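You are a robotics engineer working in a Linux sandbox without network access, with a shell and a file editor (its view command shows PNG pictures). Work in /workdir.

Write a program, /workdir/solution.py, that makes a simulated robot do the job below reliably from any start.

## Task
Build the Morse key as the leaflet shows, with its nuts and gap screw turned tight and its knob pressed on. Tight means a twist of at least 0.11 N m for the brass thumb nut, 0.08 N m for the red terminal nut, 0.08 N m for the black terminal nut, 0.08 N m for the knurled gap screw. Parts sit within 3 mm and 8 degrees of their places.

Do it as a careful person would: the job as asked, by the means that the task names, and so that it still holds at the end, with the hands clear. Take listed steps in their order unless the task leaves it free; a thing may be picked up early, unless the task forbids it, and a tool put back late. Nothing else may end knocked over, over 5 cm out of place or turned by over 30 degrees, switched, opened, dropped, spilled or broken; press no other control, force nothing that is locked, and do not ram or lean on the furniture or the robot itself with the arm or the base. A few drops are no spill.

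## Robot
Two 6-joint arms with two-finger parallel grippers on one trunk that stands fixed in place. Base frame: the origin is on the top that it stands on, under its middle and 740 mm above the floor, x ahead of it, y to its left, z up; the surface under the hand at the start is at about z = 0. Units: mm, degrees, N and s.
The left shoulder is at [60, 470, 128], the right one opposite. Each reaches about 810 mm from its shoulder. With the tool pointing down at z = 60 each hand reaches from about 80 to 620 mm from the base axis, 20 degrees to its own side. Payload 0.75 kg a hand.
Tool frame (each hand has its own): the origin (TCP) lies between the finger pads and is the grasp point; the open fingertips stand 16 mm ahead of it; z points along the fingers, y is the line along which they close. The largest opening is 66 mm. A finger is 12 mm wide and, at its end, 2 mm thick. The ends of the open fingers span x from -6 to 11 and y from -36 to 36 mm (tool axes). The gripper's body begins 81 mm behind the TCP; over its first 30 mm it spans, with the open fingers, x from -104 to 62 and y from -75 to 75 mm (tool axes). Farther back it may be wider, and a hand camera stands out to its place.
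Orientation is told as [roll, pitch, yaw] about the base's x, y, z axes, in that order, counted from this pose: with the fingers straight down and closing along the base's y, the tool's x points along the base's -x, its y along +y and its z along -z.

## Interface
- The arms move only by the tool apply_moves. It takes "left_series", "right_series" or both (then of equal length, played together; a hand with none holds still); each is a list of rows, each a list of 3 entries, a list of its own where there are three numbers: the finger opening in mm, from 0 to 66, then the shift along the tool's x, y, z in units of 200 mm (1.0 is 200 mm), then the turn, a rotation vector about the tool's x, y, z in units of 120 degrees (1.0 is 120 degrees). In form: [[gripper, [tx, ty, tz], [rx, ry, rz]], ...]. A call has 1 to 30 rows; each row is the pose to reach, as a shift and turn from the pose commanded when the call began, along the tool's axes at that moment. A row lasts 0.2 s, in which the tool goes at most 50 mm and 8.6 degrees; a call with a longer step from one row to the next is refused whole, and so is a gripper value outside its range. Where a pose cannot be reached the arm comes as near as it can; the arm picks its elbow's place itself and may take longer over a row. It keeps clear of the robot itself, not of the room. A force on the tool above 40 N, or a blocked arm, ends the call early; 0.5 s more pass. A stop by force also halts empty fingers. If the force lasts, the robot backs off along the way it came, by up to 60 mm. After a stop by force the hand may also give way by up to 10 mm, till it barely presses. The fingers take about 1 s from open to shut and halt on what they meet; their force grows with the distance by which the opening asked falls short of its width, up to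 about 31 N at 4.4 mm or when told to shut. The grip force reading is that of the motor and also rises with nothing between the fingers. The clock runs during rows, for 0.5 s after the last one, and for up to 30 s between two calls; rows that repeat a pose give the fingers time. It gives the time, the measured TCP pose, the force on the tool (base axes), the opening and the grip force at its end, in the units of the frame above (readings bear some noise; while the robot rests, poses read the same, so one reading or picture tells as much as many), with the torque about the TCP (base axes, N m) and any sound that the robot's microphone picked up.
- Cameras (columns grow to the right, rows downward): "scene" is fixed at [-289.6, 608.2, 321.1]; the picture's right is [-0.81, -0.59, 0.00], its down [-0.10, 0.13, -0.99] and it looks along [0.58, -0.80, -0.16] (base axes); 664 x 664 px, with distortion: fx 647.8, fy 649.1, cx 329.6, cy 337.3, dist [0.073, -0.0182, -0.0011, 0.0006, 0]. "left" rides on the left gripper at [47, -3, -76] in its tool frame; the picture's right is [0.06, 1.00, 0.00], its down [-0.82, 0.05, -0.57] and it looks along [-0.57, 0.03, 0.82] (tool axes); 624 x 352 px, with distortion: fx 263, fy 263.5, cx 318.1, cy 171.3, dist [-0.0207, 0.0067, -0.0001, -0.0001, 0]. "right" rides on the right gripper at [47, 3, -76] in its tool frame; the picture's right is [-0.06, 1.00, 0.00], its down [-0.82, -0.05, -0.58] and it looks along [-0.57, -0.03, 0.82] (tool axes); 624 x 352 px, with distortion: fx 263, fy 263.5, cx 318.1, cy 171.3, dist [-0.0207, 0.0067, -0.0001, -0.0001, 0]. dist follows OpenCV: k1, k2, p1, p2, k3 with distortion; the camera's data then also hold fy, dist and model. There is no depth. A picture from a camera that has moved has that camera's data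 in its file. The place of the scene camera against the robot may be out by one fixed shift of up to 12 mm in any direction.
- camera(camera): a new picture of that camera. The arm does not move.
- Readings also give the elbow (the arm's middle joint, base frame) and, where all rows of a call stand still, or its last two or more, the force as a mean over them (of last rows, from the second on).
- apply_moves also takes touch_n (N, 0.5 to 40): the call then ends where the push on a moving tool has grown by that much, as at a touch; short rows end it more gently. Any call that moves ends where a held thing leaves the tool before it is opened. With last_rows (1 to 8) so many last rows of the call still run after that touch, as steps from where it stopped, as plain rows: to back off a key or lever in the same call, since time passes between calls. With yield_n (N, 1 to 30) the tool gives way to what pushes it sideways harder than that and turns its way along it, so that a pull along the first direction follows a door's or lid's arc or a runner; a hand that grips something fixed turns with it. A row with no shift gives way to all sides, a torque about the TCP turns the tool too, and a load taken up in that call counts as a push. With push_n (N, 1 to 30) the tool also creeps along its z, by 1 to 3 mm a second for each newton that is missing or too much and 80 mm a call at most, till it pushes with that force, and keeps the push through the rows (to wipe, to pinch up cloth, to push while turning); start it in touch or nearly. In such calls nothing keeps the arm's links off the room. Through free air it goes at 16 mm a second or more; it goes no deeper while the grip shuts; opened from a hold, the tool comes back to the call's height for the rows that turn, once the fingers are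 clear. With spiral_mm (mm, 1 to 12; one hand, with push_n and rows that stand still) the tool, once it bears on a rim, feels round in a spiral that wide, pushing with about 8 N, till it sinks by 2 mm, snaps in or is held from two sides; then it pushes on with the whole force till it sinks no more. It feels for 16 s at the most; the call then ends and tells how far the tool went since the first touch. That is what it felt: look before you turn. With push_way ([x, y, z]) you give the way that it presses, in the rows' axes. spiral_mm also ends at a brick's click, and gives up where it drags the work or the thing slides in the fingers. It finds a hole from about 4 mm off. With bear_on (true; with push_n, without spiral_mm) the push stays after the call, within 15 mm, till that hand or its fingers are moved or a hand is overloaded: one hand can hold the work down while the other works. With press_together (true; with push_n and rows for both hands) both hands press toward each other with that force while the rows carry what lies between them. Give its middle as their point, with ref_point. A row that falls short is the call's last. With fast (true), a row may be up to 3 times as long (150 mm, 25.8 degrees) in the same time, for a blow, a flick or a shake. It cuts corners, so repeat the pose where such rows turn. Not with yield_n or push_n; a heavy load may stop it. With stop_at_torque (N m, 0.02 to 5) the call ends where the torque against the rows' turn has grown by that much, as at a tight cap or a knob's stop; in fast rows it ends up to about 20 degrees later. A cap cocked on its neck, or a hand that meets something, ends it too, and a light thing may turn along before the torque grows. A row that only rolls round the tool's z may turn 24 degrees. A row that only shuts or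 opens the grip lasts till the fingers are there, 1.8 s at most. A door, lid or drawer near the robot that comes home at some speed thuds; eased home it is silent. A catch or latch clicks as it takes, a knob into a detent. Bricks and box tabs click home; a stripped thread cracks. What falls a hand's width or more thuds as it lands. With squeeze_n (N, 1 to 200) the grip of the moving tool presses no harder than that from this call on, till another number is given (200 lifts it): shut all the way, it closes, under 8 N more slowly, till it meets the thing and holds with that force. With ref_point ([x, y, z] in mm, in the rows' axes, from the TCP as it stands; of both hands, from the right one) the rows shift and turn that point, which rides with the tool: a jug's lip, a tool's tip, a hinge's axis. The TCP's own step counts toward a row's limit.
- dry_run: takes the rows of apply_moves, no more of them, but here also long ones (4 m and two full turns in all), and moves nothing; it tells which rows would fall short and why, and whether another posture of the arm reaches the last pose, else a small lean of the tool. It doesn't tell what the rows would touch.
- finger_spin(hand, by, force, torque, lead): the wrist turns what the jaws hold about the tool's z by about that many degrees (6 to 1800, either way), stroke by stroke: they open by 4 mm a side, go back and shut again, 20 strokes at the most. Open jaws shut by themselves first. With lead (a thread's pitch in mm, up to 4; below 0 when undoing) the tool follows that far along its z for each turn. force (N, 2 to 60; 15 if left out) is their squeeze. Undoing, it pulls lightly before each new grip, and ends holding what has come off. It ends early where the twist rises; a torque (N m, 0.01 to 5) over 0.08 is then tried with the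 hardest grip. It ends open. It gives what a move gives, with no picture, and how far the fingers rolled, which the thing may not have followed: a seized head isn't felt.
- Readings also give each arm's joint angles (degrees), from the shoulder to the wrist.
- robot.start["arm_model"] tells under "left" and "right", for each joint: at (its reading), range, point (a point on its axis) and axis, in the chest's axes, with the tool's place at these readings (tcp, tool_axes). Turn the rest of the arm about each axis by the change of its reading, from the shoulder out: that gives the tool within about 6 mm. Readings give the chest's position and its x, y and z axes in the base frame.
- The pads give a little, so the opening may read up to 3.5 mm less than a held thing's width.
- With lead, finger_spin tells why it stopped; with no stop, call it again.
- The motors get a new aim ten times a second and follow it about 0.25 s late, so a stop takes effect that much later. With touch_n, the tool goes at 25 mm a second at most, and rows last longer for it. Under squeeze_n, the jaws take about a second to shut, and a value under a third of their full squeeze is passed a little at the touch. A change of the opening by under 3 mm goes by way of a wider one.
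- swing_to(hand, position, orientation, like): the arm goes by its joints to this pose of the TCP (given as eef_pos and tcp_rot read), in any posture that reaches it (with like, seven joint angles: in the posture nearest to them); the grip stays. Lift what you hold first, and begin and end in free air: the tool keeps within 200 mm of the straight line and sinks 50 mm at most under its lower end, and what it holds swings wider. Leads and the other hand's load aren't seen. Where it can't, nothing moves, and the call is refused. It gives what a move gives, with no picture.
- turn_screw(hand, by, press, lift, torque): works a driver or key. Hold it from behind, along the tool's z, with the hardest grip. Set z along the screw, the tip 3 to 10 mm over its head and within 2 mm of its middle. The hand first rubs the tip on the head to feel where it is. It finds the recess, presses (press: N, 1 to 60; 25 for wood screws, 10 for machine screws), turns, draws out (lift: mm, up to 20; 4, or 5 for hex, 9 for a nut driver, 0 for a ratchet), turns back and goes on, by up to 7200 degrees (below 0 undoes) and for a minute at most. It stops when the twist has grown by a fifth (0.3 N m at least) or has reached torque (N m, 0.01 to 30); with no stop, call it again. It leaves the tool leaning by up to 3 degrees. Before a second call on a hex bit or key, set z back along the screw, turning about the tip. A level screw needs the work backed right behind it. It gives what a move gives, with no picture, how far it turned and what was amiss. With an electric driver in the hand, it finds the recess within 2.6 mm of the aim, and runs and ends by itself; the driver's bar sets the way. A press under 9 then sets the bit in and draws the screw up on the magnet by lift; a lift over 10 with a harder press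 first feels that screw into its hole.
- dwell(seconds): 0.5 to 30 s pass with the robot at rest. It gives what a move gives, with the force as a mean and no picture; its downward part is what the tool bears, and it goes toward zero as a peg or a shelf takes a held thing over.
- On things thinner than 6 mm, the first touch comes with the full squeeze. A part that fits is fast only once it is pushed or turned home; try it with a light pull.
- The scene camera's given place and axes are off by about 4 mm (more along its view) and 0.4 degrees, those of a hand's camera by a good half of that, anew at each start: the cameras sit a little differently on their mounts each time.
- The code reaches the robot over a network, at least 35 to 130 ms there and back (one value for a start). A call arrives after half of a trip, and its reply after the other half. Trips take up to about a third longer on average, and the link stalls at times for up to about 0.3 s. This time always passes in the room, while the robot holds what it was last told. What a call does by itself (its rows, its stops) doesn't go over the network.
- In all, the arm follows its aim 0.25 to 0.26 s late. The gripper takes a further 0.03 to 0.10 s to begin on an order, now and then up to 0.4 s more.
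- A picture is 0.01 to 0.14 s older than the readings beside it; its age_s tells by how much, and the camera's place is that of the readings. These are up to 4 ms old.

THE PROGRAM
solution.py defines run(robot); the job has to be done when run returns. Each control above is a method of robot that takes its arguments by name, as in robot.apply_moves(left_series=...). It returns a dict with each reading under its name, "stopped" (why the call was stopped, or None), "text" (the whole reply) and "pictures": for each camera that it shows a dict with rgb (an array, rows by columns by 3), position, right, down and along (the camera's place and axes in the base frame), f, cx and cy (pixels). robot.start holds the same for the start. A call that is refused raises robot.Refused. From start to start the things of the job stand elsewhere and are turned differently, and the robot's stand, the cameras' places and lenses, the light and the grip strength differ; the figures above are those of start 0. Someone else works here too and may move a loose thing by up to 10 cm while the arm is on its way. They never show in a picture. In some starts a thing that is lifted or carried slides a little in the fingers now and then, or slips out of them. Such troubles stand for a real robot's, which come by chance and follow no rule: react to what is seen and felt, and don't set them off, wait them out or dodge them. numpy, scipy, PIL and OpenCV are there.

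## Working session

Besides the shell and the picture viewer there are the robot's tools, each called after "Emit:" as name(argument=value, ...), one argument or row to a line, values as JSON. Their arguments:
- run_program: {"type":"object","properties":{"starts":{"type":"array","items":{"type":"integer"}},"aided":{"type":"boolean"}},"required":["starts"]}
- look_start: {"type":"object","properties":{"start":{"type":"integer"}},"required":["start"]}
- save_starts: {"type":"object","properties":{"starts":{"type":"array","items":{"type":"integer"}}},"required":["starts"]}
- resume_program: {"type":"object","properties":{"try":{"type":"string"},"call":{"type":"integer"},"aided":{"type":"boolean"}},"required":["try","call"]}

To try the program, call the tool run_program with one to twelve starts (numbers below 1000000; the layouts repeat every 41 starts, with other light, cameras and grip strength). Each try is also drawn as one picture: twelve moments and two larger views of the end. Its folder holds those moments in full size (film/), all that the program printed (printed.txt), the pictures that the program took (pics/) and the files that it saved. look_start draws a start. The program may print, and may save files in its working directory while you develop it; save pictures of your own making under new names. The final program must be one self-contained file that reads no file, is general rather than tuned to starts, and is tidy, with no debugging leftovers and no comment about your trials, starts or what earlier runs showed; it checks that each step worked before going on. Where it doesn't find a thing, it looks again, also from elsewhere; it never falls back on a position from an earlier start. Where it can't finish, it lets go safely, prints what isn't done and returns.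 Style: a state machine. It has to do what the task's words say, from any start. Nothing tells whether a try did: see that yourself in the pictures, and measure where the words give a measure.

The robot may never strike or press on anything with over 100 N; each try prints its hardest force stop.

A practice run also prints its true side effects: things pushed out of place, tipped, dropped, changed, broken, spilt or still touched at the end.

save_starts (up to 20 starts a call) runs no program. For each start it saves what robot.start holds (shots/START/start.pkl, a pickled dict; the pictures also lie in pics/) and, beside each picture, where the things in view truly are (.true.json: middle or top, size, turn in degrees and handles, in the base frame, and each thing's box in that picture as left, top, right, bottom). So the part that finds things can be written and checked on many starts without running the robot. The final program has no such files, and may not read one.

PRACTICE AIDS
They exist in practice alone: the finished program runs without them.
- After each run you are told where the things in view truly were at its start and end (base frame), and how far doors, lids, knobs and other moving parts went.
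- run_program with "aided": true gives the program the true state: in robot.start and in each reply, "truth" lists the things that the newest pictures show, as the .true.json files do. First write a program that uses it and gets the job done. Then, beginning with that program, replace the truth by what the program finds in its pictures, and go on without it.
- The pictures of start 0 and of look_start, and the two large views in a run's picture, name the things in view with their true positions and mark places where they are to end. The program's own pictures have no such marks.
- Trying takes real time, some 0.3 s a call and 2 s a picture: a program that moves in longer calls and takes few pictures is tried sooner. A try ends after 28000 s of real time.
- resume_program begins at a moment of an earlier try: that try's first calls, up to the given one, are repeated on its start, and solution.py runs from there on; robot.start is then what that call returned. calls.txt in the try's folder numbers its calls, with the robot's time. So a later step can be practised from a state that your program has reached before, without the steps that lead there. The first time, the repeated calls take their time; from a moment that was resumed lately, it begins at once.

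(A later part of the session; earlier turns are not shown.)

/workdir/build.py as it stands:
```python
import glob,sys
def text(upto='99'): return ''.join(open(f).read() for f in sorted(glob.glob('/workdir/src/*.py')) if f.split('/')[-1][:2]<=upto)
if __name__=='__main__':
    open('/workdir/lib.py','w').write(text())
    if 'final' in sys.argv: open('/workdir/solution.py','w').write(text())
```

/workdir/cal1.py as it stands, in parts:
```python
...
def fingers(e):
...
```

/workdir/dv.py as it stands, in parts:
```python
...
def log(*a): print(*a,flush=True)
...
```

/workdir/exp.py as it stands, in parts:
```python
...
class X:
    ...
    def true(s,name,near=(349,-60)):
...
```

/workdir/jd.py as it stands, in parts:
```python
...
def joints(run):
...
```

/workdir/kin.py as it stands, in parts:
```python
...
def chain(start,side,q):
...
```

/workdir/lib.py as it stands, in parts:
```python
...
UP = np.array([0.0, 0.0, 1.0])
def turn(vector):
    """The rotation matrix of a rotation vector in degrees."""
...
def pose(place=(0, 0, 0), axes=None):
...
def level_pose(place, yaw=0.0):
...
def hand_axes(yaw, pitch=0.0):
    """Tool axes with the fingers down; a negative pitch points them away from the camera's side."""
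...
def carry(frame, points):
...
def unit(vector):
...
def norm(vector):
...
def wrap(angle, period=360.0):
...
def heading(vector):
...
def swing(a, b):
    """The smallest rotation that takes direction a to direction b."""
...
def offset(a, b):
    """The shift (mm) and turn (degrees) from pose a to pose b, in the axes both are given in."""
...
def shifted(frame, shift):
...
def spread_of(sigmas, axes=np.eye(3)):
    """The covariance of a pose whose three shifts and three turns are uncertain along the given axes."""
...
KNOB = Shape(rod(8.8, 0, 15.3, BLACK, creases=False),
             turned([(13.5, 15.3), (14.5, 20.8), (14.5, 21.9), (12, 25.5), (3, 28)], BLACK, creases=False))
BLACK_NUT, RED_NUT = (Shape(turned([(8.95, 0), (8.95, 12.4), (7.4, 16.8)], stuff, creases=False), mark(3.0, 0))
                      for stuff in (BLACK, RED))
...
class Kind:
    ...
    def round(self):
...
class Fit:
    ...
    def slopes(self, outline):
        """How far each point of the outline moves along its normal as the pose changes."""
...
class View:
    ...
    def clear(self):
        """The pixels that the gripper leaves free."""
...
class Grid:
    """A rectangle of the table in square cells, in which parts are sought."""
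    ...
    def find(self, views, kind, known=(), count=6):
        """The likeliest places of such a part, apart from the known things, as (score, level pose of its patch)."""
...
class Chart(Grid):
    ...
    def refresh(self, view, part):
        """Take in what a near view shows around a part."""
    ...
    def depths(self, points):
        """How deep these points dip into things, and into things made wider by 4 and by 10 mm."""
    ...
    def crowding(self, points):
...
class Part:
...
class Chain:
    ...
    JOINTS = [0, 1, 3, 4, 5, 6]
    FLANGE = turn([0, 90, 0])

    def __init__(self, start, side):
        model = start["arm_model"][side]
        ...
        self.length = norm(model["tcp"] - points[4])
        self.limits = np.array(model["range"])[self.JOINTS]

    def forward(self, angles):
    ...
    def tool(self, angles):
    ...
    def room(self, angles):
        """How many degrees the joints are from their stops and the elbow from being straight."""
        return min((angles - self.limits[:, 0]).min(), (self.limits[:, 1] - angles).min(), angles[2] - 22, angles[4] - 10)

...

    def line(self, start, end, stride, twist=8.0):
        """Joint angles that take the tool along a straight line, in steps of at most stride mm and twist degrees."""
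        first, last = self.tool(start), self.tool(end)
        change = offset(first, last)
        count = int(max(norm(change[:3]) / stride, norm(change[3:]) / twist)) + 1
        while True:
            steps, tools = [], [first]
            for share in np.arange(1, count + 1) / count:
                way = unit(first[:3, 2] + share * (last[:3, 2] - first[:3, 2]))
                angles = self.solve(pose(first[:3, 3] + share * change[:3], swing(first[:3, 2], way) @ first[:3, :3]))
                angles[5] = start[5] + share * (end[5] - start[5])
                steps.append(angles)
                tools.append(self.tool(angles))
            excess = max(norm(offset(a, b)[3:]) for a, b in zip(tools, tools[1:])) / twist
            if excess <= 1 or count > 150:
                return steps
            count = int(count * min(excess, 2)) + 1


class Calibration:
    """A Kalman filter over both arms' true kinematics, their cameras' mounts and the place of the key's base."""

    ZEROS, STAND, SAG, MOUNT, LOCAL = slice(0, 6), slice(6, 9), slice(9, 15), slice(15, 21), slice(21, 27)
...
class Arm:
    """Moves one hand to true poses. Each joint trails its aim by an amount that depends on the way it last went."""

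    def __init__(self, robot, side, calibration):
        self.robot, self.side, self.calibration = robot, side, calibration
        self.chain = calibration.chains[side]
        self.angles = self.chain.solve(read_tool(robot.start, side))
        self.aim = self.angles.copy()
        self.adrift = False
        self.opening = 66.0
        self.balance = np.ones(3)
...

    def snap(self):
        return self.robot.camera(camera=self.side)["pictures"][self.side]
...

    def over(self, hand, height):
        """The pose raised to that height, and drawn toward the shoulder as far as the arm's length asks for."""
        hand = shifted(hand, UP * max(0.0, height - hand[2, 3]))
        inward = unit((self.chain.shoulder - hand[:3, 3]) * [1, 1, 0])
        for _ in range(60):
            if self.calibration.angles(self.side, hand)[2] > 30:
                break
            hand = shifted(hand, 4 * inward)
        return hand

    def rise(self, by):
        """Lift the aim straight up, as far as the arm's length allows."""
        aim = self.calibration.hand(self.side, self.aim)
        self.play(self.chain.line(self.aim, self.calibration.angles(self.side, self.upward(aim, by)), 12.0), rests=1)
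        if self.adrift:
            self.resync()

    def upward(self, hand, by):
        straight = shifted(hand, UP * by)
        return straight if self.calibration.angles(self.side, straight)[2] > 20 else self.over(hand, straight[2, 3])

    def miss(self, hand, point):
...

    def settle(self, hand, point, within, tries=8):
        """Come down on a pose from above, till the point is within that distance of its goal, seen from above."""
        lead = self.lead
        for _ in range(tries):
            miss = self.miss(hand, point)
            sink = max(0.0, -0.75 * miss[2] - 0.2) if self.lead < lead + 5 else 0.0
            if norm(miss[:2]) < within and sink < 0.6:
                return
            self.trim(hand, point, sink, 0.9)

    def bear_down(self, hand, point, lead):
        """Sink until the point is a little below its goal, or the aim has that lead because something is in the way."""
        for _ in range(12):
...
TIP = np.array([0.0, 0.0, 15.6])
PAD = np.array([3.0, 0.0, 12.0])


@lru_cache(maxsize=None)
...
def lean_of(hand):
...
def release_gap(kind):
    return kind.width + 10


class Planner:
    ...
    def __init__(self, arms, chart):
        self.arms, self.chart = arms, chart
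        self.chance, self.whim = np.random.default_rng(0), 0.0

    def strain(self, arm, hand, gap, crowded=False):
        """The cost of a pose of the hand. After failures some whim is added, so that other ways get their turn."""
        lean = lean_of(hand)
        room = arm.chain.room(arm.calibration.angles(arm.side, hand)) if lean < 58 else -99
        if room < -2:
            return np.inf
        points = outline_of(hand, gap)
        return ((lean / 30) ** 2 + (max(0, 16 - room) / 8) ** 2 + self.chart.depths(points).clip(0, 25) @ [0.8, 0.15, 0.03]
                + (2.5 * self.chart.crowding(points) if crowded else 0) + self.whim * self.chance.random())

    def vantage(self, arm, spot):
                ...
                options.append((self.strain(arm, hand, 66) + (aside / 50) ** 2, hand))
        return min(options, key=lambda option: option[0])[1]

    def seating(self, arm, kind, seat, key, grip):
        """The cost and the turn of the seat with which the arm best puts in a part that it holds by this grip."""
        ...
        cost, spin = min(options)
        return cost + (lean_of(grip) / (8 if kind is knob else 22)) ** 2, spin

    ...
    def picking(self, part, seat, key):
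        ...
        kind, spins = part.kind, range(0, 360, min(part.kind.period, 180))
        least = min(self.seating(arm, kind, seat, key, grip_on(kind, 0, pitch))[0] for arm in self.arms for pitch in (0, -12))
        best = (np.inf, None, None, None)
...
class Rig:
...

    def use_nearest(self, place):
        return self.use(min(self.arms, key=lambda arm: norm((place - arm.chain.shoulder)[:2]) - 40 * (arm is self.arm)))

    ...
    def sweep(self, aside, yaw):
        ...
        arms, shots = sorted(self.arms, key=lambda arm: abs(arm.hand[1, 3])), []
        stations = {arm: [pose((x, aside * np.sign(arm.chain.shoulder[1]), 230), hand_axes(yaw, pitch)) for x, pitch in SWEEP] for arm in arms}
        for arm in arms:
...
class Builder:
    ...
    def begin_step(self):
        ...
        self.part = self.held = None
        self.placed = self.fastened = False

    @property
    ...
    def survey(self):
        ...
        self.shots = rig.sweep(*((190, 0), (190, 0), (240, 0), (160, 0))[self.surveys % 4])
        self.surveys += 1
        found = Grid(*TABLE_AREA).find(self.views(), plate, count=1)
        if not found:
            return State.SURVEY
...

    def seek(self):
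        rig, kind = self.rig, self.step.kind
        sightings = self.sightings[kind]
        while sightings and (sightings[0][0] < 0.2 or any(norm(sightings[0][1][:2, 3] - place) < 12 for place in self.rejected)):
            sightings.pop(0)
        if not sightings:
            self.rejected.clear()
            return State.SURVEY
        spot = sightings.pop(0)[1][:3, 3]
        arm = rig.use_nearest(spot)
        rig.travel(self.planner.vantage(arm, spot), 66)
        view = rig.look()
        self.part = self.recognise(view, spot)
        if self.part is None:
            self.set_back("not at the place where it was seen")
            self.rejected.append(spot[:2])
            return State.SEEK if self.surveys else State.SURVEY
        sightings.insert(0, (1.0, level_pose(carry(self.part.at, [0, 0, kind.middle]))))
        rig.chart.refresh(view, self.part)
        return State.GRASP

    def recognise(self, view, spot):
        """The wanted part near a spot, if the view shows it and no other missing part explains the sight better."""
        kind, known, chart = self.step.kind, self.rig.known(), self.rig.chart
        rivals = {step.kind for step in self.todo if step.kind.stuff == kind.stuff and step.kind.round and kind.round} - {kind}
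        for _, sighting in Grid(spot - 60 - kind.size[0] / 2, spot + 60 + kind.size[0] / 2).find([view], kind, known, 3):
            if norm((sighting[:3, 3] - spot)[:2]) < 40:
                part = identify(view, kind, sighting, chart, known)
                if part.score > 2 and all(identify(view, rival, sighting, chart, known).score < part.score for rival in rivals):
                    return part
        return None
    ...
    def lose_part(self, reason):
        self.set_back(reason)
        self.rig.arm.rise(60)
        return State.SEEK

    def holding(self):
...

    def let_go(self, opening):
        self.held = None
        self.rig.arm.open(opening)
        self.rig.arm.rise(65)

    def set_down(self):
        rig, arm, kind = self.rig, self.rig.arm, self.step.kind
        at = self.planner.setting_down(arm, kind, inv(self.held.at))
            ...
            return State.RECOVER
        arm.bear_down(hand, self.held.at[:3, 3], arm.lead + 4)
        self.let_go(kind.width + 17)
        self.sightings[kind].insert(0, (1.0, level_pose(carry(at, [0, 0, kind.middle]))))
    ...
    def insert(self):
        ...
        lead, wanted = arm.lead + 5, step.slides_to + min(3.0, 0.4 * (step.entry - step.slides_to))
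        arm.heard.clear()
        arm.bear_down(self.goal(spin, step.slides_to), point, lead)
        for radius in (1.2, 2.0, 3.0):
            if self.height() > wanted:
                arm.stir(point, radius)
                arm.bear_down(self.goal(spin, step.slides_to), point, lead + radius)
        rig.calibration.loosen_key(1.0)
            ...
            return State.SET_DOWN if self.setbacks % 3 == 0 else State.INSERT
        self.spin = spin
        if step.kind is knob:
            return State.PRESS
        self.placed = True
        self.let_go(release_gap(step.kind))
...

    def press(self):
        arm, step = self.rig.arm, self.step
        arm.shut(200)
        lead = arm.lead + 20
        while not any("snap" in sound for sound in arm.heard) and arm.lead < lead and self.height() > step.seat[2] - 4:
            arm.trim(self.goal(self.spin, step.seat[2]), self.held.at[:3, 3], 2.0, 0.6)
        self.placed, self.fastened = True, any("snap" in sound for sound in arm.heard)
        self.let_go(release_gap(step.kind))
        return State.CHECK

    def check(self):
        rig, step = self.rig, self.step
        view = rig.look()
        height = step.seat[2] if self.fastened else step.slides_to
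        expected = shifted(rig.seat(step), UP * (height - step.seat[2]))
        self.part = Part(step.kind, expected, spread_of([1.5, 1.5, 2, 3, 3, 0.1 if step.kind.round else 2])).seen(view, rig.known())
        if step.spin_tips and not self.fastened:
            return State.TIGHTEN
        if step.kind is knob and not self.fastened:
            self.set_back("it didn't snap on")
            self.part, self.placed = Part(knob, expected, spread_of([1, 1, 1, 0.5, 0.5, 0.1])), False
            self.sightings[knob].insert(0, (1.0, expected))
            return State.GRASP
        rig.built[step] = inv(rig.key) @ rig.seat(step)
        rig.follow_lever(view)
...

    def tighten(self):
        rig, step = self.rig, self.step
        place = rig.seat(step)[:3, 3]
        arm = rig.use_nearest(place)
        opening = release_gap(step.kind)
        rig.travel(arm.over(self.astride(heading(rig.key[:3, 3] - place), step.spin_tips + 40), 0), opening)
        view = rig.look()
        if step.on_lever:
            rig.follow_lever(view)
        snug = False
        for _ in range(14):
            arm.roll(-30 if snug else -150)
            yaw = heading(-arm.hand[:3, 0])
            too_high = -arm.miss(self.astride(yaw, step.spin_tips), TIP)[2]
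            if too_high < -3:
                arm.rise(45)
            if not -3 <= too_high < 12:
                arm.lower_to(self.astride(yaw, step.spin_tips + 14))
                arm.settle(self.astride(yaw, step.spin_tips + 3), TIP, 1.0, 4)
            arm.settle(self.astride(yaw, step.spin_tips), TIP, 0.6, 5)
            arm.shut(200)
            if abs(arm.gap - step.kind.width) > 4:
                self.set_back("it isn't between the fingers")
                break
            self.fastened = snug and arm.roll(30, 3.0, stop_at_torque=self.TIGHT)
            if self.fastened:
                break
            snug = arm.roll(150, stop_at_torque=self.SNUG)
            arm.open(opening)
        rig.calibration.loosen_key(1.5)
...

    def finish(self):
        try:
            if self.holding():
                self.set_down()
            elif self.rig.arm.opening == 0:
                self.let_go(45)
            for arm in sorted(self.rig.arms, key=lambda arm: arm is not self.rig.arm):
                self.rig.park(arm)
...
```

View /workdir/pics/a.png

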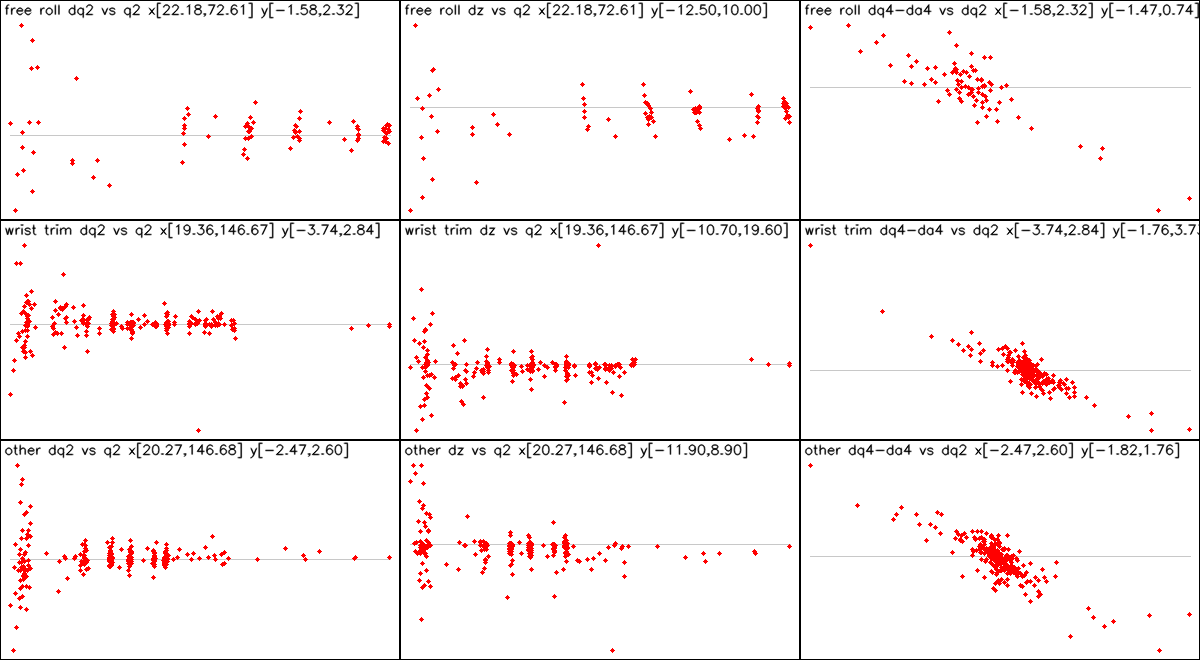

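```bash
cd /workdir; cat > a1.py <<'E'
from jd import *
L=pickle.load(open('runs/028_start15/log.pkl','rb'))
for n in (645,646): print(n,[l for l in L[n][2]['text'].splitlines() if not l.startswith(('left_','right_','chest','hardest','stops'))])
for run,a,b in(('028_start15',630,648),('028_start38',686,704)):
  ch,(n,ok,cnt,t,aim,q,load,ft,gap)=joints(run)['right']
  for i in np.flatnonzero((n>=a)&(n<=b)): print(n[i],cnt[i],'aim',ch.tool(aim[i])[:3,3].round(1),'tool',ch.tool(q[i])[:3,3].round(1),'lag',wrap(aim-q)[i,:5].round(1),'F',ft[i,:3],gap[i])
E
python3 a1.py | cut -c1-420 | head -50;  sed -n 484,499p runs/028_start38/log.txt | cut -c1-170
```

```text
645 ['time: 925.9', "right hand out of reach, approached as far as the arm can: row 1 (row 1: the arm can't take that pose from this posture; short by 0.0 mm and 3.0 degrees)", "right joints allow a turn about the tool's z of: [210.0, -130.0]"]
646 ['time: 927.8', "right joints allow a turn about the tool's z of: [210.0, -130.0]", 'heard: pop']
630 1 aim [ 349.2 -119.3  104.4] tool [ 345.4 -119.6  101.2] lag [-0.3 -0.  -0.6 -0.1  0.1] F [-3.6 -4.   1.6] 27.7
631 1 aim [ 349.2 -117.7  104.4] tool [ 344.3 -119.2  100.5] lag [-0.4 -0.1 -0.6 -0.  -0.4] F [-3.7 -5.8  0.7] 27.7
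632 1 aim [ 350.2 -116.4  104.5] tool [ 345.4 -118.1  100.3] lag [-0.3 -0.2 -0.5 -0.  -0.5] F [-3.  -4.4  1. ] 27.7
633 2 aim [ 350.2 -116.3   98.5] tool [ 347.9 -116.6   99.1] lag [-0.3 -0.   0.2  0.2 -0.7] F [-0.6 -1.   6.3] 27.7
634 10 aim [ 350.2 -116.3   98.5] tool [ 347.4 -117.1   94.6] lag [-0.2 -0.3 -0.3  0.1 -0.2] F [ 0.  -1.3  1.1] 27.7
635 2 aim [ 349.3 -116.6   92.4] tool [ 347.7 -117.    92. ] lag [-0.1 -0.  -0.1 -0.1 -0.3] F [0.8 0.  4.2] 27.7
636 1 aim [ 348.3 -117.1   88.9] tool [ 347.6 -117.4   89.7] lag [-0.1  0.2 -0.2  0.1  0. ] F [2.5 2.1 8.6] 27.7
637 1 aim [ 347.3 -117.4   86.7] tool [ 347.5 -117.4   89.3] lag [ 0.   0.4 -0.  -0.   0. ] F [ 1.6  0.6 10.2] 27.7
638 3 aim [ 347.3 -117.4   86.7] tool [ 347.2 -117.5   89.1] lag [ 0.   0.4 -0.1 -0.   0.1] F [2.8 2.6 9.9] 27.6
639 1 aim [ 346.3 -117.8   84.6] tool [ 347.2 -117.5   89. ] lag [0.  0.5 0.1 0.1 0. ] F [ 0.5 -0.2 10.8] 27.6
640 1 aim [ 345.4 -118.3   82.6] tool [ 347.2 -117.6   88.9] lag [0.1 0.7 0.1 0.  0.1] F [ 3.7  3.9 15.6] 27.6
641 1 aim [ 344.5 -118.7   80.6] tool [ 347.2 -117.6   88.8] lag [0.1 0.8 0.3 0.2 0.1] F [ 2.7  1.9 15.5] 27.6
642 1 aim [ 343.5 -119.2   78.6] tool [ 347.  -118.    88.6] lag [0.2 1.  0.4 0.1 0. ] F [-0.8 -3.4 13.7] 27.6
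643 1 aim [ 342.8 -119.5   76.6] tool [ 347.  -118.    88.6] lag [ 0.2  1.1  0.6  0.2 -0.1] F [ 4.5  2.7 19.2] 27.6
644 1 aim [ 342.  -119.8   74.6] tool [ 346.9 -118.5   88.1] lag [ 0.2  1.3  0.7  0.3 -0.1] F [ 3.8  0.8 19.6] 27.6
645 1 aim [ 347.  -119.8   88.4] tool [ 347.  -119.8   88.4] lag [0. 0. 0. 0. 0.] F [-3.7 -2.9 -0.9] 37.5
646 7 aim [ 347.1 -119.8  148.5] tool [ 338.5 -122.2  117.8] lag [-0.7 -0.7 -4.9  0.1  4.3] F [ 1.7  2.5 -6. ] 37.5
647 0 aim [ 347.1 -119.8  148.5] tool [ 344.1 -121.1  137.4] lag [-0.2 -0.6 -1.2  0.   0.6] F [-3.1 -4.  -3. ] 37.5
686 2 aim [ 348.  -122.5  101.7] tool [ 347.4 -122.4  100.4] lag [ 0.  -0.3  0.2 -0.2 -0.3] F [1.4 1.2 4.4] 27.5
687 10 aim [ 348.  -122.5  101.7] tool [ 347.5 -122.8   99.6] lag [-0.  -0.3  0.  -0.  -0.2] F [3.  2.1 6.4] 27.5
688 1 aim [ 347.  -123.6   99.3] tool [ 347.4 -122.9   99.6] lag [-0.  -0.1  0.3 -0.  -0.1] F [4.9 6.6 9.6] 27.5
689 10 aim [ 347.  -123.6   99.3] tool [ 346.9 -121.8   99. ] lag [-0.3 -0.2  0.2  0.3  0.1] F [ 6.4  5.7 10. ] 27.5
690 10 aim [ 347.  -123.6   99.3] tool [ 346.4 -123.7   96. ] lag [-0.2 -0.4  0.   0.3 -0.1] F [-1.1 -2.1  1.8] 27.5
691 2 aim [ 346.5 -124.2   93.9] tool [ 345.7 -124.5   91.4] lag [-0.1 -0.3  0.   0.2 -0.2] F [2.3 1.9 5.4] 27.5
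692 1 aim [ 346.4 -124.5   89.3] tool [ 346.4 -124.9   89.7] lag [-0.   0.   0.1  0.2 -0.2] F [1.9 1.1 9.1] 27.5
693 3 aim [ 346.4 -124.5   89.3] tool [ 346.5 -124.9   89.5] lag [-0.  -0.   0.1  0.2 -0.2] F [-0.9 -0.8  5.6] 27.3
694 1 aim [ 345.7 -124.7   87.3] tool [ 346.5 -124.9   89.2] lag [-0.   0.1  0.3  0.3 -0.3] F [0.6 0.9 8.8] 27.3
695 1 aim [ 345.1 -124.9   85.3] tool [ 346.4 -124.6   88.5] lag [-0.   0.2  0.4  0.3 -0.3] F [-1.  -0.7  9.5] 27.3
696 1 aim [ 344.5 -125.3   83.3] tool [ 346.6 -124.8   88.2] lag [-0.   0.3  0.5  0.4 -0.4] F [ 5.5  4.7 15.8] 27.3
697 1 aim [ 343.8 -125.5   81.4] tool [ 346.8 -125.    88.1] lag [ 0.   0.5  0.6  0.5 -0.3] F [ 5.5  4.  16.7] 27.3
698 1 aim [ 343.  -125.8   79.4] tool [ 347.  -125.4   87.9] lag [ 0.2  0.7  0.7  0.4 -0.4] F [ 4.9  4.5 18.2] 27.3
699 1 aim [ 342.2 -125.8   77.5] tool [ 347.1 -125.6   87.6] lag [ 0.2  0.8  0.8  0.6 -0.4] F [ 4.2  3.9 19.8] 27.3
700 1 aim [ 341.2 -125.8   75.5] tool [ 347.3 -126.2   86.8] lag [ 0.3  0.9  0.9  0.8 -0.5] F [-0.9 -2.7 17.6] 27.2
701 1 aim [ 341.2 -125.8   75.5] tool [ 343.3 -127.2   74.9] lag [ 0.3 -0.2  0.2  0.1 -0.2] F [1.8 1.3 6.3] 37.3
702 7 aim [ 340.8 -125.5  140.5] tool [ 339.3 -129.7  122.9] lag [ 0.2 -1.6 -1.1  0.1  0.2] F [-0.3 -1.2 -5.5] 36.8
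704 16 aim [ 257.7 -353.9  125.8] tool [ 257.1 -354.6  126.2] lag [ 0.1  0.   0.1 -0.  -0.3] F [0.8 1.2 4.5] 65.6
  [685] settle x7 miss [-0.3 -1.   0.5] [-0.5 -0.  -0. ] F[-1.8 -0.9  1.8] lead -6.8
  [686] bear_down x1 miss [ -2.1  -3.  -13. ] [-1.   0.5 -0. ] F[1.4 1.2 4.4] lead -1.3
  stir 1.2 h 63.2 F[3.  2.1 6.4] lead -2.1
  [688] bear_down x1 miss [ -2.2  -2.5 -12.2] [-0.9  0.6 -0.2] F[4.9 6.6 9.6] lead 0.3
  stir 2.0 h 62.7 F[ 6.4  5.7 10. ] lead -0.3
  [689] bear_down x0 miss [ -1.9  -3.6 -11.7] [-0.8  0.9 -0.3] F[ 6.4  5.7 10. ] lead -0.3
  stir 3.0 h 59.7 F[-1.1 -2.1  1.8] lead -3.3
  [692] bear_down x2 miss [-1.1 -0.3 -2.4] [-0.4  0.5 -0. ] F[1.9 1.1 9.1] lead 0.4
[692] t=999 knob: PRESS
  [693] shut gap 27.3
  ## heard: snap
  ## heard: pop
[702] t=1008 knob: CHECK
  [703] base q0.46 n811 [-0.1 -0.4  0.2] 
  [703] seen s31 q0.31 d [-0.4  0.9  1.3 -0.7 -0.5] c [ 349.4 -133.2   73.8] tilt 1 key [70.4 -1.3 50.8] true [347.0, -130.0, 74.0] z0 60.0 tilt 0 yaw 180.0
  lever q0.45 n248 [10.  -0.5 36. ] [-0.1 -0.  -1.1]
```

```bash
cd /workdir; cat > a1.py <<'E'
from jd import *
import tru
for run,a,b in(('028_start15',46,50),('028_start38',37,40)):
  L=pickle.load(open(f'runs/{run}/log.pkl','rb'))
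  for side in('left','right'):
    ch,(n,ok,cnt,t,aim,q,load,ft,gap)=joints(run)[side]
    for i in np.flatnonzero((n>=a)&(n<=b)):
        print(side,n[i],cnt[i],'q',q[i].round(),'tool',ch.tool(q[i])[:3,3].round(),'elbow',ch.forward(q[i])[0].round(),'wrist',ch.forward(q[i])[1].round(),[l for l in L[n[i]][2]['text'].splitlines() if 'reach' in l or 'stopped' in l])
print(ch.upper,ch.forearm,ch.length,ch.limits.tolist())
import json
T=json.load(open('shots/15/pics/000_scene.true.json'));T=T['things'] if isinstance(T,dict) else T
for t in T:
    if any(k in t['name'] for k in('shirt','leaf','hold','stand')): print({k:t[k] for k in t if k in('name','centre','size','yaw','foot_top_z')})
E
python3 a1.py | cut -c1-420 | head -30;  sed -n 11,34p runs/028_start38/log.txt | cut -c1-190
```

```text
right 47 28 q [ 73. -11. 120.  -5.  71.  26.] tool [ 158. -201.  140.] elbow [  60. -471.  434.] wrist [ 142. -198.  339.] []
right 48 28 q [ 61. -47. 144.  -8.  82.  12.] tool [ 143. -377.  142.] elbow [ -27. -628.  375.] wrist [ 117. -367.  340.] []
right 49 23 q [ 60. -48. 145.  -8.  83.  12.] tool [ 141. -386.  138.] elbow [ -31. -629.  373.] wrist [ 117. -371.  336.] ['stopped in row 3 (right hand): the arm was blocked (upper arm on something outside); the commanded pose is now the measured one']
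right 50 7 q [ 61. -47. 134.  -8.  95.  11.] tool [ 140. -384.  195.] elbow [ -28. -628.  375.] wrist [ 118. -366.  392.] []
left 37 28 q [-62.  26.  72.   4.  84. -82.] tool [293.  58. 129.] elbow [146. 306. 371.] wrist [283.  43. 328.] []
left 38 28 q [-62.  10.  96.   6.  75. -52.] tool [264. 127. 133.] elbow [112. 373. 413.] wrist [248. 118. 332.] []
left 39 28 q [-61.  -5. 114.   7.  69. -22.] tool [233. 198. 136.] elbow [ 75. 443. 432.] wrist [210. 194. 334.] []
left 40 28 q [-60. -22. 130.   8.  67.   9.] tool [204. 268. 138.] elbow [ 33. 518. 429.] wrist [174. 270. 336.] []
[ 59.58   0.   299.98] 300.0202993132298 199.71264356569918 [[-175.0, 175.0], [-104.0, 70.0], [2.0, 178.0], [-175.0, 175.0], [-105.0, 126.0], [-175.0, 175.0]]
{'name': 'green t-shirt', 'centre': [328.0, -518.0, 42.0]}
{'name': 'morse key leaflet', 'centre': [661.0, -128.0, 133.0], 'size': [420.0, 193.0, 265.0], 'yaw': -90.0, 'foot_top_z': [0.0, 265.0]}
{'name': 'orange t-shirt', 'centre': [278.0, 398.0, 51.0]}
[36] t=45 coil spring: CHART
  sightings {'coil spri': [(0.31, 152, 510), (0.28, 202, 292)], 'contact s': [(0.83, 114, -70), (0.35, 196, 538)], 'lever': [(0.38, 486, -66), (0.16, 580, -174)], 'bridge': [(0.76, 424, 122)
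[36] t=45 coil spring: SEEK
coil spring: a move ended early (out of reach)
[43] t=92 coil spring: RECOVER
[45] t=94 coil spring: SEEK
  [47] base q0.38 n684 [12.   1.2  3.5] 
  [47] base q0.38 n685 [12.4  0.8  2.6] (4.0,)
  [47] base q0.38 n686 [12.5  0.6  2.3] (12.0,)
  [47] identify coil spring s-8 c [234.2 286.2   6.8] tilt 0 head 0 true [195.0, -7.0, 7.0] z0 0.0 tilt 0 yaw -166.0
coil spring: not at the place where it was seen
[47] t=98 coil spring: SEEK
  [49] base q0.44 n781 [-0.2 -0.4 -0.6] 
  [49] identify coil spring s-8 c [220.5 217.5  15.8] tilt 0 head -0 true [195.0, -7.0, 7.0] z0 0.0 tilt 0 yaw -166.0
coil spring: not at the place where it was seen
[49] t=101 coil spring: SEEK
  [51] identify coil spring s-8 c [179.  369.7   6.8] tilt 0 head 0 true [195.0, -7.0, 7.0] z0 0.0 tilt 0 yaw -166.0
  [51] identify coil spring s-8 c [181.1 394.3   6.8] tilt 0 head 0 true [195.0, -7.0, 7.0] z0 0.0 tilt 0 yaw -166.0
  [51] identify coil spring s-8 c [187.2 412.8   6.8] tilt 0 head 0 true [195.0, -7.0, 7.0] z0 0.0 tilt 0 yaw -166.0
coil spring: not at the place where it was seen
[51] t=104 coil spring: SEEK
  [53] identify coil spring s-8 c [530.1 214.3  15.8] tilt 0 head -0 true [195.0, -7.0, 7.0] z0 0.0 tilt 0 yaw -166.0
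coil spring: not at the place where it was seen
[53] t=111 coil spring: SEEK
```

View /workdir/start0/pics/000_scene.png

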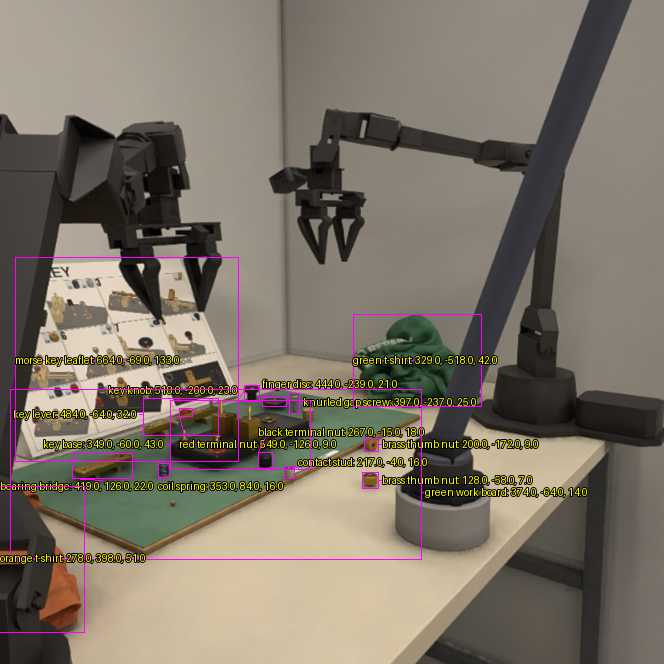

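```bash
cd /workdir
cat > ed.py <<'E'
import glob
def sub(old,new,n=1):
    hits=[f for f in sorted(glob.glob('/workdir/src/*.py'))+['/workdir/dv.py'] if old in open(f).read()]
    assert len(hits)==1,(hits,old[:70]);t=open(hits[0]).read();assert n is None or t.count(old)==n,(t.count(old),old[:70]);open(hits[0],'w').write(t.replace(old,new))
def func(file,name,new,indent='    '):
    "replace a whole def (with decorators kept) by new text"
    f=glob.glob(f'/workdir/src/{file}*.py')[0];L=open(f).read().split('\n');a=[i for i,l in enumerate(L) if l.startswith(f'{indent}def {name}(')];assert len(a)==1,(name,a);a=a[0];b=a+1
    while b<len(L) and (not L[b].strip() or L[b].startswith(indent+' ')): b+=1
    while not L[b-1].strip(): b-=1
    if not new.strip(): b+=1
    L[a:b]=new.strip('\n').split('\n') if new.strip() else [];open(f,'w').write('\n'.join(L))
E
cat > e.py <<'E'
from ed import *
sub('''        self.limits = np.array(model["range"])[self.JOINTS]
''','''        self.limits = np.array(model["range"], float)[self.JOINTS]
        self.limits[1, 0] = self.RECLINE
''')
sub('''    FLANGE = turn([0, 90, 0])
''','''    FLANGE = turn([0, 90, 0])
    RECLINE = -33.0     # leaning back farther would swing the elbow out over the table's edge
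''')
func('40','line','''
    def line(self, start, end, stride, twist=8.0):
        """Joint angles that take the tool straight in the arm's plane while waist and wrist roll turn evenly."""
        first, last = (self.tool(angles * [0, 1, 1, 1, 1, 0]) for angles in (start, end))
        count = 1
        while True:
            steps = []
            for share in np.arange(1, count + 1) / count:
                blend = first + share * (last - first)
                angles = self.solve(pose(blend[:3, 3], swing(first[:3, 2], unit(blend[:3, 2])) @ first[:3, :3]))
                steps.append(angles * [1, 1, 1, 1, 1, 0] + (start + share * (end - start)) * [1, 0, 0, 0, 0, 1])
            tools = [self.tool(angles) for angles in [start] + steps]
            changes = [offset(a, b) for a, b in zip(tools, tools[1:])]
            excess = max(max(norm(change[:3]) / stride, norm(change[3:]) / twist) for change in changes)
            if excess <= 1 or count > 150:
                return steps
            count = int(count * min(excess, 8)) + 1

    def wobble(self, angles):
        """How much a stretched arm magnifies small errors of its aim: 0 with the elbow at a right angle."""
        return np.tan(np.radians(np.clip(90 + heading(self.upper[::-2]) - angles[2], 0, 85))) ** 2
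''')
sub('''        return min((angles - self.limits[:, 0]).min(), (self.limits[:, 1] - angles).min(), angles[2] - 22, angles[4] - 10)''',
    '''        return min((angles - self.limits[:, 0]).min(), (self.limits[:, 1] - angles).min(), angles[2] - 20, angles[4] - 10)''')
sub('''its aim by an amount that depends on the way it last went."""
''','''its aim by an amount that depends on the way it last went."""

    STIFFNESS = 4.6                                 # N m for one degree between a joint and its aim
    SLACK = np.array([0, 1.4, 0.6, 0, 0, 0])        # degrees that an aim goes back before a sinking joint rises
''')
sub('''        self.adrift = False
        self.opening = 66.0''','''        self.lag = np.zeros(6)
        self.adrift = False
        self.opening = 66.0''')
func('45','over','''
    def over(self, hand, height):
        """The pose raised to that height, and drawn in or pushed out as far as the arm's joints ask for."""
        hand = shifted(hand, UP * max(0.0, height - hand[2, 3]))
        inward = unit((self.chain.shoulder - hand[:3, 3]) * [1, 1, 0])
        for _ in range(60):
            _, shoulder, elbow = self.calibration.angles(self.side, hand)[:3]
            if elbow > 30 and shoulder > Chain.RECLINE:
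                break
            hand = shifted(hand, inward * (4 if shoulder > Chain.RECLINE else -4))
        return hand
''')
func('45','rise','''
    def rise(self, by):
        """Go straight up, as far as the arm's length allows."""
        hand = shifted(self.calibration.hand(self.side, self.aim), UP * by)
        if self.calibration.angles(self.side, hand)[2] < 20:
            hand = self.over(hand, 0)
        aims = self.chain.line(self.aim, self.calibration.angles(self.side, hand), 12.0)
        self.play([aim - self.SLACK for aim in [self.aim] + aims], rests=1)
        if self.adrift:
            self.resync()
''')
func('45','upward','')
func('45','settle','''
    def settle(self, hand, point, within, tries=8):
        """Come down on a pose from above, till the point is within that distance of its goal, seen from above."""
        lead = self.lead
        for _ in range(tries):
            miss = self.miss(hand, point)
            sink = max(0.0, -0.75 * miss[2] - 0.2) if self.lead < lead + 5 else 0.0
            if norm(miss[:2]) < within and sink < 0.6:
                break
            self.trim(hand, point, sink, 0.9)
        self.lag = self.aim - self.angles
''')
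func('45','bear_down','''
    def bear_down(self, hand, point, lead, stride):
        """Sink until the point is a little below its goal, or the aim has that lead because something is in the way."""
        for _ in range(20):
            left = 2.0 - self.miss(hand, point)[2]
            if left < 0.5 or self.lead > lead - 1:
                return
            self.trim(hand, point, min(stride, left + 1, lead + 1 - self.lead), 0.5 if self.lead < lead - 3 else 0)

    def push(self, force):
        """Aim at where the hand has come to, and so far beyond that it bears straight down with this force."""
        levers = np.degrees(self.chain.slopes(self.angles)[2]) / 1000
        self.play(self.chain.line(self.aim, self.angles + self.lag - force * levers / self.STIFFNESS, 12.0))
''')
# planner
sub('''        room = arm.chain.room(arm.calibration.angles(arm.side, hand)) if lean < 58 else -99
        if room < -2:
            return np.inf
        points = outline_of(hand, gap)
        return ((lean / 30) ** 2 + (max(0, 16 - room) / 8) ** 2 + self.chart.depths(points).clip(0, 25) @ [0.8, 0.15, 0.03]
                + (2.5 * self.chart.crowding(points) if crowded else 0) + self.whim * self.chance.random())''',
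'''        if lean > 58:
            return np.inf
        angles = arm.calibration.angles(arm.side, hand)
        room = arm.chain.room(angles)
        if room < 0:
            return np.inf
        points = outline_of(hand, gap)
        cost = (lean / 30) ** 2 + (max(0, 10 - room) / 8) ** 2 + 0.3 * arm.chain.wobble(angles)
        cost += self.chart.depths(points).clip(0, 25) @ [0.8, 0.15, 0.03] + (2.5 * self.chart.crowding(points) if crowded else 0)
        return cost + self.whim * self.chance.random()''')
sub('''        return min(options, key=lambda option: option[0])[1]

    def seating''','''        cost, hand = min(options, key=lambda option: option[0])
        return hand if cost < 20 else None

    def seating''')
sub('''    return kind.width + 10
''','''    return kind.width + 13
''')
sub('''        self.chance, self.whim = np.random.default_rng(0), 0.0
''','''        self.chance, self.whim = np.random.default_rng(0), 0.0
        self.direct_limit = 20.0
''')
sub('''return cost + (lean_of(grip) / (8 if kind is knob else 22)) ** 2, spin''','''return cost + (lean_of(grip) / 22) ** 2, spin''')
sub('''for arm in self.arms for pitch in (0, -12))''','''for arm in self.arms for pitch in (0, -12, -24))''')
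sub('''    def use_nearest(self, place):
        return self.use(min(self.arms, key=lambda arm: norm((place - arm.chain.shoulder)[:2]) - 40 * (arm is self.arm)))''',
'''    def nearest(self, place):
        return min(self.arms, key=lambda arm: norm((place - arm.chain.shoulder)[:2]))''')
# machine
func('70','seek','''
    def seek(self):
        rig, kind = self.rig, self.step.kind
        sightings = self.sightings[kind]
        if not sightings or sightings[0][0] < 0.2:
            return State.SURVEY
        spot = sightings.pop(0)[1][:3, 3]
        vantage = self.planner.vantage(rig.nearest(spot), spot)
        if vantage is None or self.is_rejected(spot):
            return State.SEEK
        rig.use(rig.nearest(spot))
        rig.travel(vantage, 66)
        view = rig.look()
        around = Grid(spot - 140 - kind.size[0] / 2, spot + 140 + kind.size[0] / 2).find([view], kind, rig.known())
        self.part = self.recognise(view, [at for _, at in around if norm((at[:3, 3] - spot)[:2]) < 40])
        if self.part is not None:
            sightings.insert(0, (1.0, level_pose(carry(self.part.at, [0, 0, kind.middle]))))
            rig.chart.refresh(view, self.part)
            return State.GRASP
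        self.set_back("not at the place where it was seen")
        self.rejected.append(spot[:2])
        others = [found[0][1][:3, 3] for other, found in self.sightings.items() if found and other is not kind]
        moved = [(score, at) for score, at in around
                 if score > 0.35 and not self.is_rejected(at[:3, 3]) and all(norm((at[:3, 3] - place)[:2]) > 20 for place in others)]
        sightings[:0] = moved[:1]
        return State.SEEK if moved or self.fresh else State.SURVEY

    def is_rejected(self, spot):
        return any(norm(spot[:2] - place) < 15 for place in self.rejected)
''')
func('70','recognise','''
    def recognise(self, view, sightings):
        """The wanted part, if the view shows it at one of these sightings and no other missing part explains the sight better."""
        kind, known, chart = self.step.kind, self.rig.known(), self.rig.chart
        rivals = {step.kind for step in self.todo if step.kind.stuff == kind.stuff and step.kind.round and kind.round} - {kind}
        for sighting in sightings[:3]:
            part = identify(view, kind, sighting, chart, known)
            if part.score > 2 and all(identify(view, rival, sighting, chart, known).score < part.score for rival in rivals):
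                return part
        return None
''')
sub('''        self.placed = self.fastened = False
''','''        self.fresh = self.placed = self.fastened = False
''')
sub('''        self.surveys += 1
''','''        self.surveys += 1
        self.fresh, self.rejected = True, []
''')
sub('''        self.set_back(reason)
        self.rig.arm.rise(60)
''','''        self.set_back(reason)
        self.fresh = False
        self.rig.arm.rise(60)
''')
func('70','let_go','''
    def let_go(self, opening):
        self.rig.arm.push(-2)
        self.held = None
        self.rig.arm.open(opening)
        self.rig.arm.rise(50)
''')
sub('''        arm.bear_down(hand, self.held.at[:3, 3], arm.lead + 4)
''','''        arm.settle(shifted(hand, 8 * UP), self.held.at[:3, 3], 2.0, 3)
        arm.bear_down(hand, self.held.at[:3, 3], arm.lead + 4, 4.0)
''')
sub('''        arm.heard.clear()
        arm.bear_down(self.goal(spin, step.slides_to), point, lead)
''','''        arm.bear_down(self.goal(spin, step.entry), point, lead, 2.0)
        arm.bear_down(self.goal(spin, step.slides_to), point, lead, 4.0)
''')
sub('''point, lead + radius)''','''point, lead + radius, 4.0)''')
sub('''        self.spin = spin
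        if step.kind is knob:
            return State.PRESS
''','')
func('70','press','''
    def press(self):
        rig, step = self.rig, self.step
        arm = self.hover(step.slides_to + KNOB_HEIGHT + 25, 66)
        top = self.astride(step.slides_to + KNOB_HEIGHT, THUMB)
        arm.shut(200)
        arm.settle(shifted(top, 10 * UP), THUMB, 1.0, 4)
        arm.settle(shifted(top, 4 * UP), THUMB, 0.7, 5)
        arm.heard.clear()
        arm.bear_down(shifted(top, -8 * UP), THUMB, arm.lead + 4, 3.0)
        for force in range(6, 25, 2):
            if arm.has_heard("snap") or norm(arm.miss(top, THUMB)[:2]) > 7:
                break
            arm.push(force)
        arm.push(0)
        arm.rise(45)
        arm.open(66)
        self.fastened = arm.has_heard("snap") and not arm.has_heard("pop")
        if not self.fastened:
            self.set_back("it didn't snap on")
        return State.CHECK
''')
sub('''        if step.kind is knob and not self.fastened:
            self.set_back("it didn't snap on")
            self.part, self.placed = Part(knob, expected, spread_of([1, 1, 1, 0.5, 0.5, 0.1])), False
            self.sightings[knob].insert(0, (1.0, expected))
            return State.GRASP
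''','''        if step.kind is knob and not self.fastened:
            return State.PRESS
''')
func('70','astride','''
    def astride(self, height, point=TIP, yaw=None):
        """The upright hand with a point of it on the seat's axis, at this height over the base's foot."""
        axes = hand_axes(heading(-self.rig.arm.hand[:3, 0]) if yaw is None else yaw)
        return pose(self.rig.seat(self.step)[:3, 3] + UP * (height - self.step.seat[2]) - axes @ point, axes)

    def hover(self, height, opening):
        """Bring the nearer hand over the seat, facing the base, and measure where it is."""
        rig = self.rig
        place = rig.seat(self.step)[:3, 3]
        arm = rig.use(rig.nearest(place))
        rig.travel(arm.over(self.astride(height, yaw=heading(rig.key[:3, 3] - place)), 0), opening)
        view = rig.look()
        if self.step.on_lever:
            rig.follow_lever(view)
        return arm
''')
func('70','tighten','''
    def tighten(self):
        step, opening = self.step, release_gap(self.step.kind)
        arm = self.hover(step.spin_tips + 40, opening)
        snug = False
        for _ in range(14):
            arm.roll(-30 if snug else -150)
            too_high = -arm.miss(self.astride(step.spin_tips), TIP)[2]
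            if too_high < -3:
                arm.rise(25)
            if not -3 <= too_high < 12:
                arm.lower_to(self.astride(step.spin_tips + 14))
                arm.settle(self.astride(step.spin_tips + 3), TIP, 1.0, 4)
            arm.settle(self.astride(step.spin_tips), TIP, 0.7, 5)
            aim = arm.aim
            arm.shut(200)
            if abs(arm.gap - step.kind.width) > 4:
                self.set_back("it isn't between the fingers")
                break
            self.fastened = snug and arm.roll(30, 3.0, stop_at_torque=self.TIGHT)
            if self.fastened:
                break
            snug = arm.roll(150, stop_at_torque=self.SNUG)
            arm.open(opening)
        self.rig.calibration.loosen_key(1.5)
        arm.open(opening)
        arm.rise(50)
        return State.CHECK
'''.replace("            aim = arm.aim\n",""))
sub('''    def snap(self):''','''    def has_heard(self, sound):
        return any(sound in line for line in self.heard)

    def snap(self):''')
sub('''PAD = np.array([3.0, 0.0, 12.0])
''','''PAD = np.array([3.0, 0.0, 12.0])
THUMB = np.array([3.4, 0.0, 15.6])
''')
sub('''BLACK_NUT, RED_NUT =''','''KNOB_HEIGHT = KNOB.points[:, 2].max()
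BLACK_NUT, RED_NUT =''')
sub('''    def finish(self):
        try:
            if self.holding():
                self.set_down()
            elif self.rig.arm.opening == 0:
                self.let_go(45)
''','''    def finish(self):
        try:
            if self.holding():
                self.set_down()
            elif self.rig.arm.opening == 0:
                self.rig.arm.open(45)
''')
sub('''for x, pitch in SWEEP] for arm in arms}''','''for x, pitch in SWEEP] for arm in arms}''')
E
python3 e.py && python3 build.py && cat off.py t5.py | cut -c1-240
```

```text
"offline data: calibrated views"
from lib import *
import pickle,glob,viz,os
np.set_printoptions(precision=2,suppress=True,linewidth=170)
KN=dict(stud='STUD',spring='SPRING',thumb='THUMB_NUT',gap='GAP_SCREW',knob='KNOB',red='RED_NUT',black='BLACK_NUT',disc='DISC',lever='LEVER',bridge='BRIDGE')
def kind(t): return [k for k in KN if k in t['name']][0]
def raw():
    for f in sorted(glob.glob('/workdir/runs/02[56]_*/data.pkl'),key=lambda f:int(f.split('start')[1].split('/')[0])):
        D=pickle.load(open(f,'rb'));D['n']=int(f.split('start')[1].split('/')[0]);yield D
def green(rgb):
    c=rgb[::3,::3].reshape(-1,3).astype(float);t=tone(c)
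    return c[(t[:,1]<-.05)&(t[:,1]>-.17)&(t[:,0]>5.0)&(np.abs(t[:,2]-.04)<.06)]
def calibrate(D):
    st=D['start'];ch={k:Chain(st,k) for k in('left','right')}
    C=Calibration(ch,{k:inv(read_tool(st,k))@read_camera(st['pictures'][k]) for k in ch});C.place_key(level_pose((349,-60,9),-90));C.spread[C.KEY,C.KEY]*=1e-4
    for k in ch:
        V=[v for v in D['views'] if v['side']==k];bal=np.array([84,110,90])/np.median(np.vstack([green(v['shot']['rgb']) for v in V if v['tag']=='survey']),0);last=None
        for v in [v for v in V if v['tag']=='base']+[v for v in V if v['tag']!='base']:
            v['bal']=bal;P=Picture(v['shot'],bal);q=v['angles'];C.fade(k,0 if last is None else np.abs(q-last).sum());last=q
            w,ro=finger_pair(v['gap']);pr=lambda x:inv(C.mount(k,x));at,S=C.expect(k,pr)
            if v['tag']=='base':
                f=Fit(P,w,at,S,[(ro,at)],lambda p:p[:,2]>-22)
                if f.quality>.35: C.learn(k,pr,f);at=pr(C.state)
            pr=lambda x:inv(C.camera(k,q,x))@C.key(x);b,S=C.expect(k,pr);f=Fit(P,BASE,b,S,[(w,at),(ro,at)]);v['bq']=(f.quality,f.length)
            if f.quality>.35 and f.length>200: C.learn(k,pr,f)
            v['cam']=C.camera(k,q);v['tool']=at
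    D['C']=C
def load():
    if not os.path.exists('/workdir/off.pkl'):
        A=list(raw())
        for D in A: calibrate(D);D.pop('C')
        pickle.dump(A,open('/workdir/off.pkl','wb'))
    return pickle.load(open('/workdir/off.pkl','rb'))
def crop(P,cam,c,mm=24,n=100,outs=(),lines=()):
    p=carry(inv(cam),c);u=P.pixels(p);r=mm*263/p[2];s=n/2/r;M=np.array([[s,0,n/2-s*u[0]],[0,s,n/2-s*u[1]]])
    im=np.clip(cv2.warpAffine(P.rgb,M,(n,n),flags=cv2.INTER_CUBIC),0,255).astype(np.uint8)
    for o in outs:
        for q in o.pixels: 
            x,y=np.round(M@[*q,1]).astype(int)
            if 0<=x<n and 0<=y<n: im[y,x]=(255,0,255)
    return im
def view(v): return View(Picture(v['shot'],v['bal']),v['cam'],[(s,v['tool']) for s in finger_pair(v['gap'])])
COL=np.array([(0,160,0),(220,210,160),(40,40,40),(255,170,0),(255,0,0),(255,255,255),(60,110,255),(150,80,40)],float)
def classes(P): s=P.shows[...,:8];return np.uint8((s@COL+(1-s.sum(2,keepdims=True))*np.array([255,0,255])).clip(0,255))
KO=dict(stud=stud,spring=spring,thumb=thumb_nut,gap=gap_screw,knob=knob,red=red_nut,black=black_nut,disc=disc,lever=lever,bridge=bridge)
from off import *
import time
A=load();KEY=level_pose((349,-60,9),-90);ims=[];L=[]
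for D in A[:12:2]:
    V=[view(v) for v in D['views'] if v['tag']=='survey'];t=time.time();C=Chart(V);C.raise_bodies([(BASE,KEY)])
    b=C.places[C.inside>0];print(D['n'],b.min(0),b.max(0),round(time.time()-t,1))
    im=np.dstack([C.clutter*255,C.reliefs[0]*1.5+60*(C.inside>0),np.zeros(C.count)+80*(C.ground>9)]).clip(0,255).astype(np.uint8)[::-1,::-1]
    ims.append(im);L.append(D['n'])
rgb,seen=C.blend(V,[v.picture.rgb for v in V],9);ims[0]=np.uint8(rgb.clip(0,255))[::-1,::-1]
viz.sheet(ims,3,labels=L,fx=.9)
```

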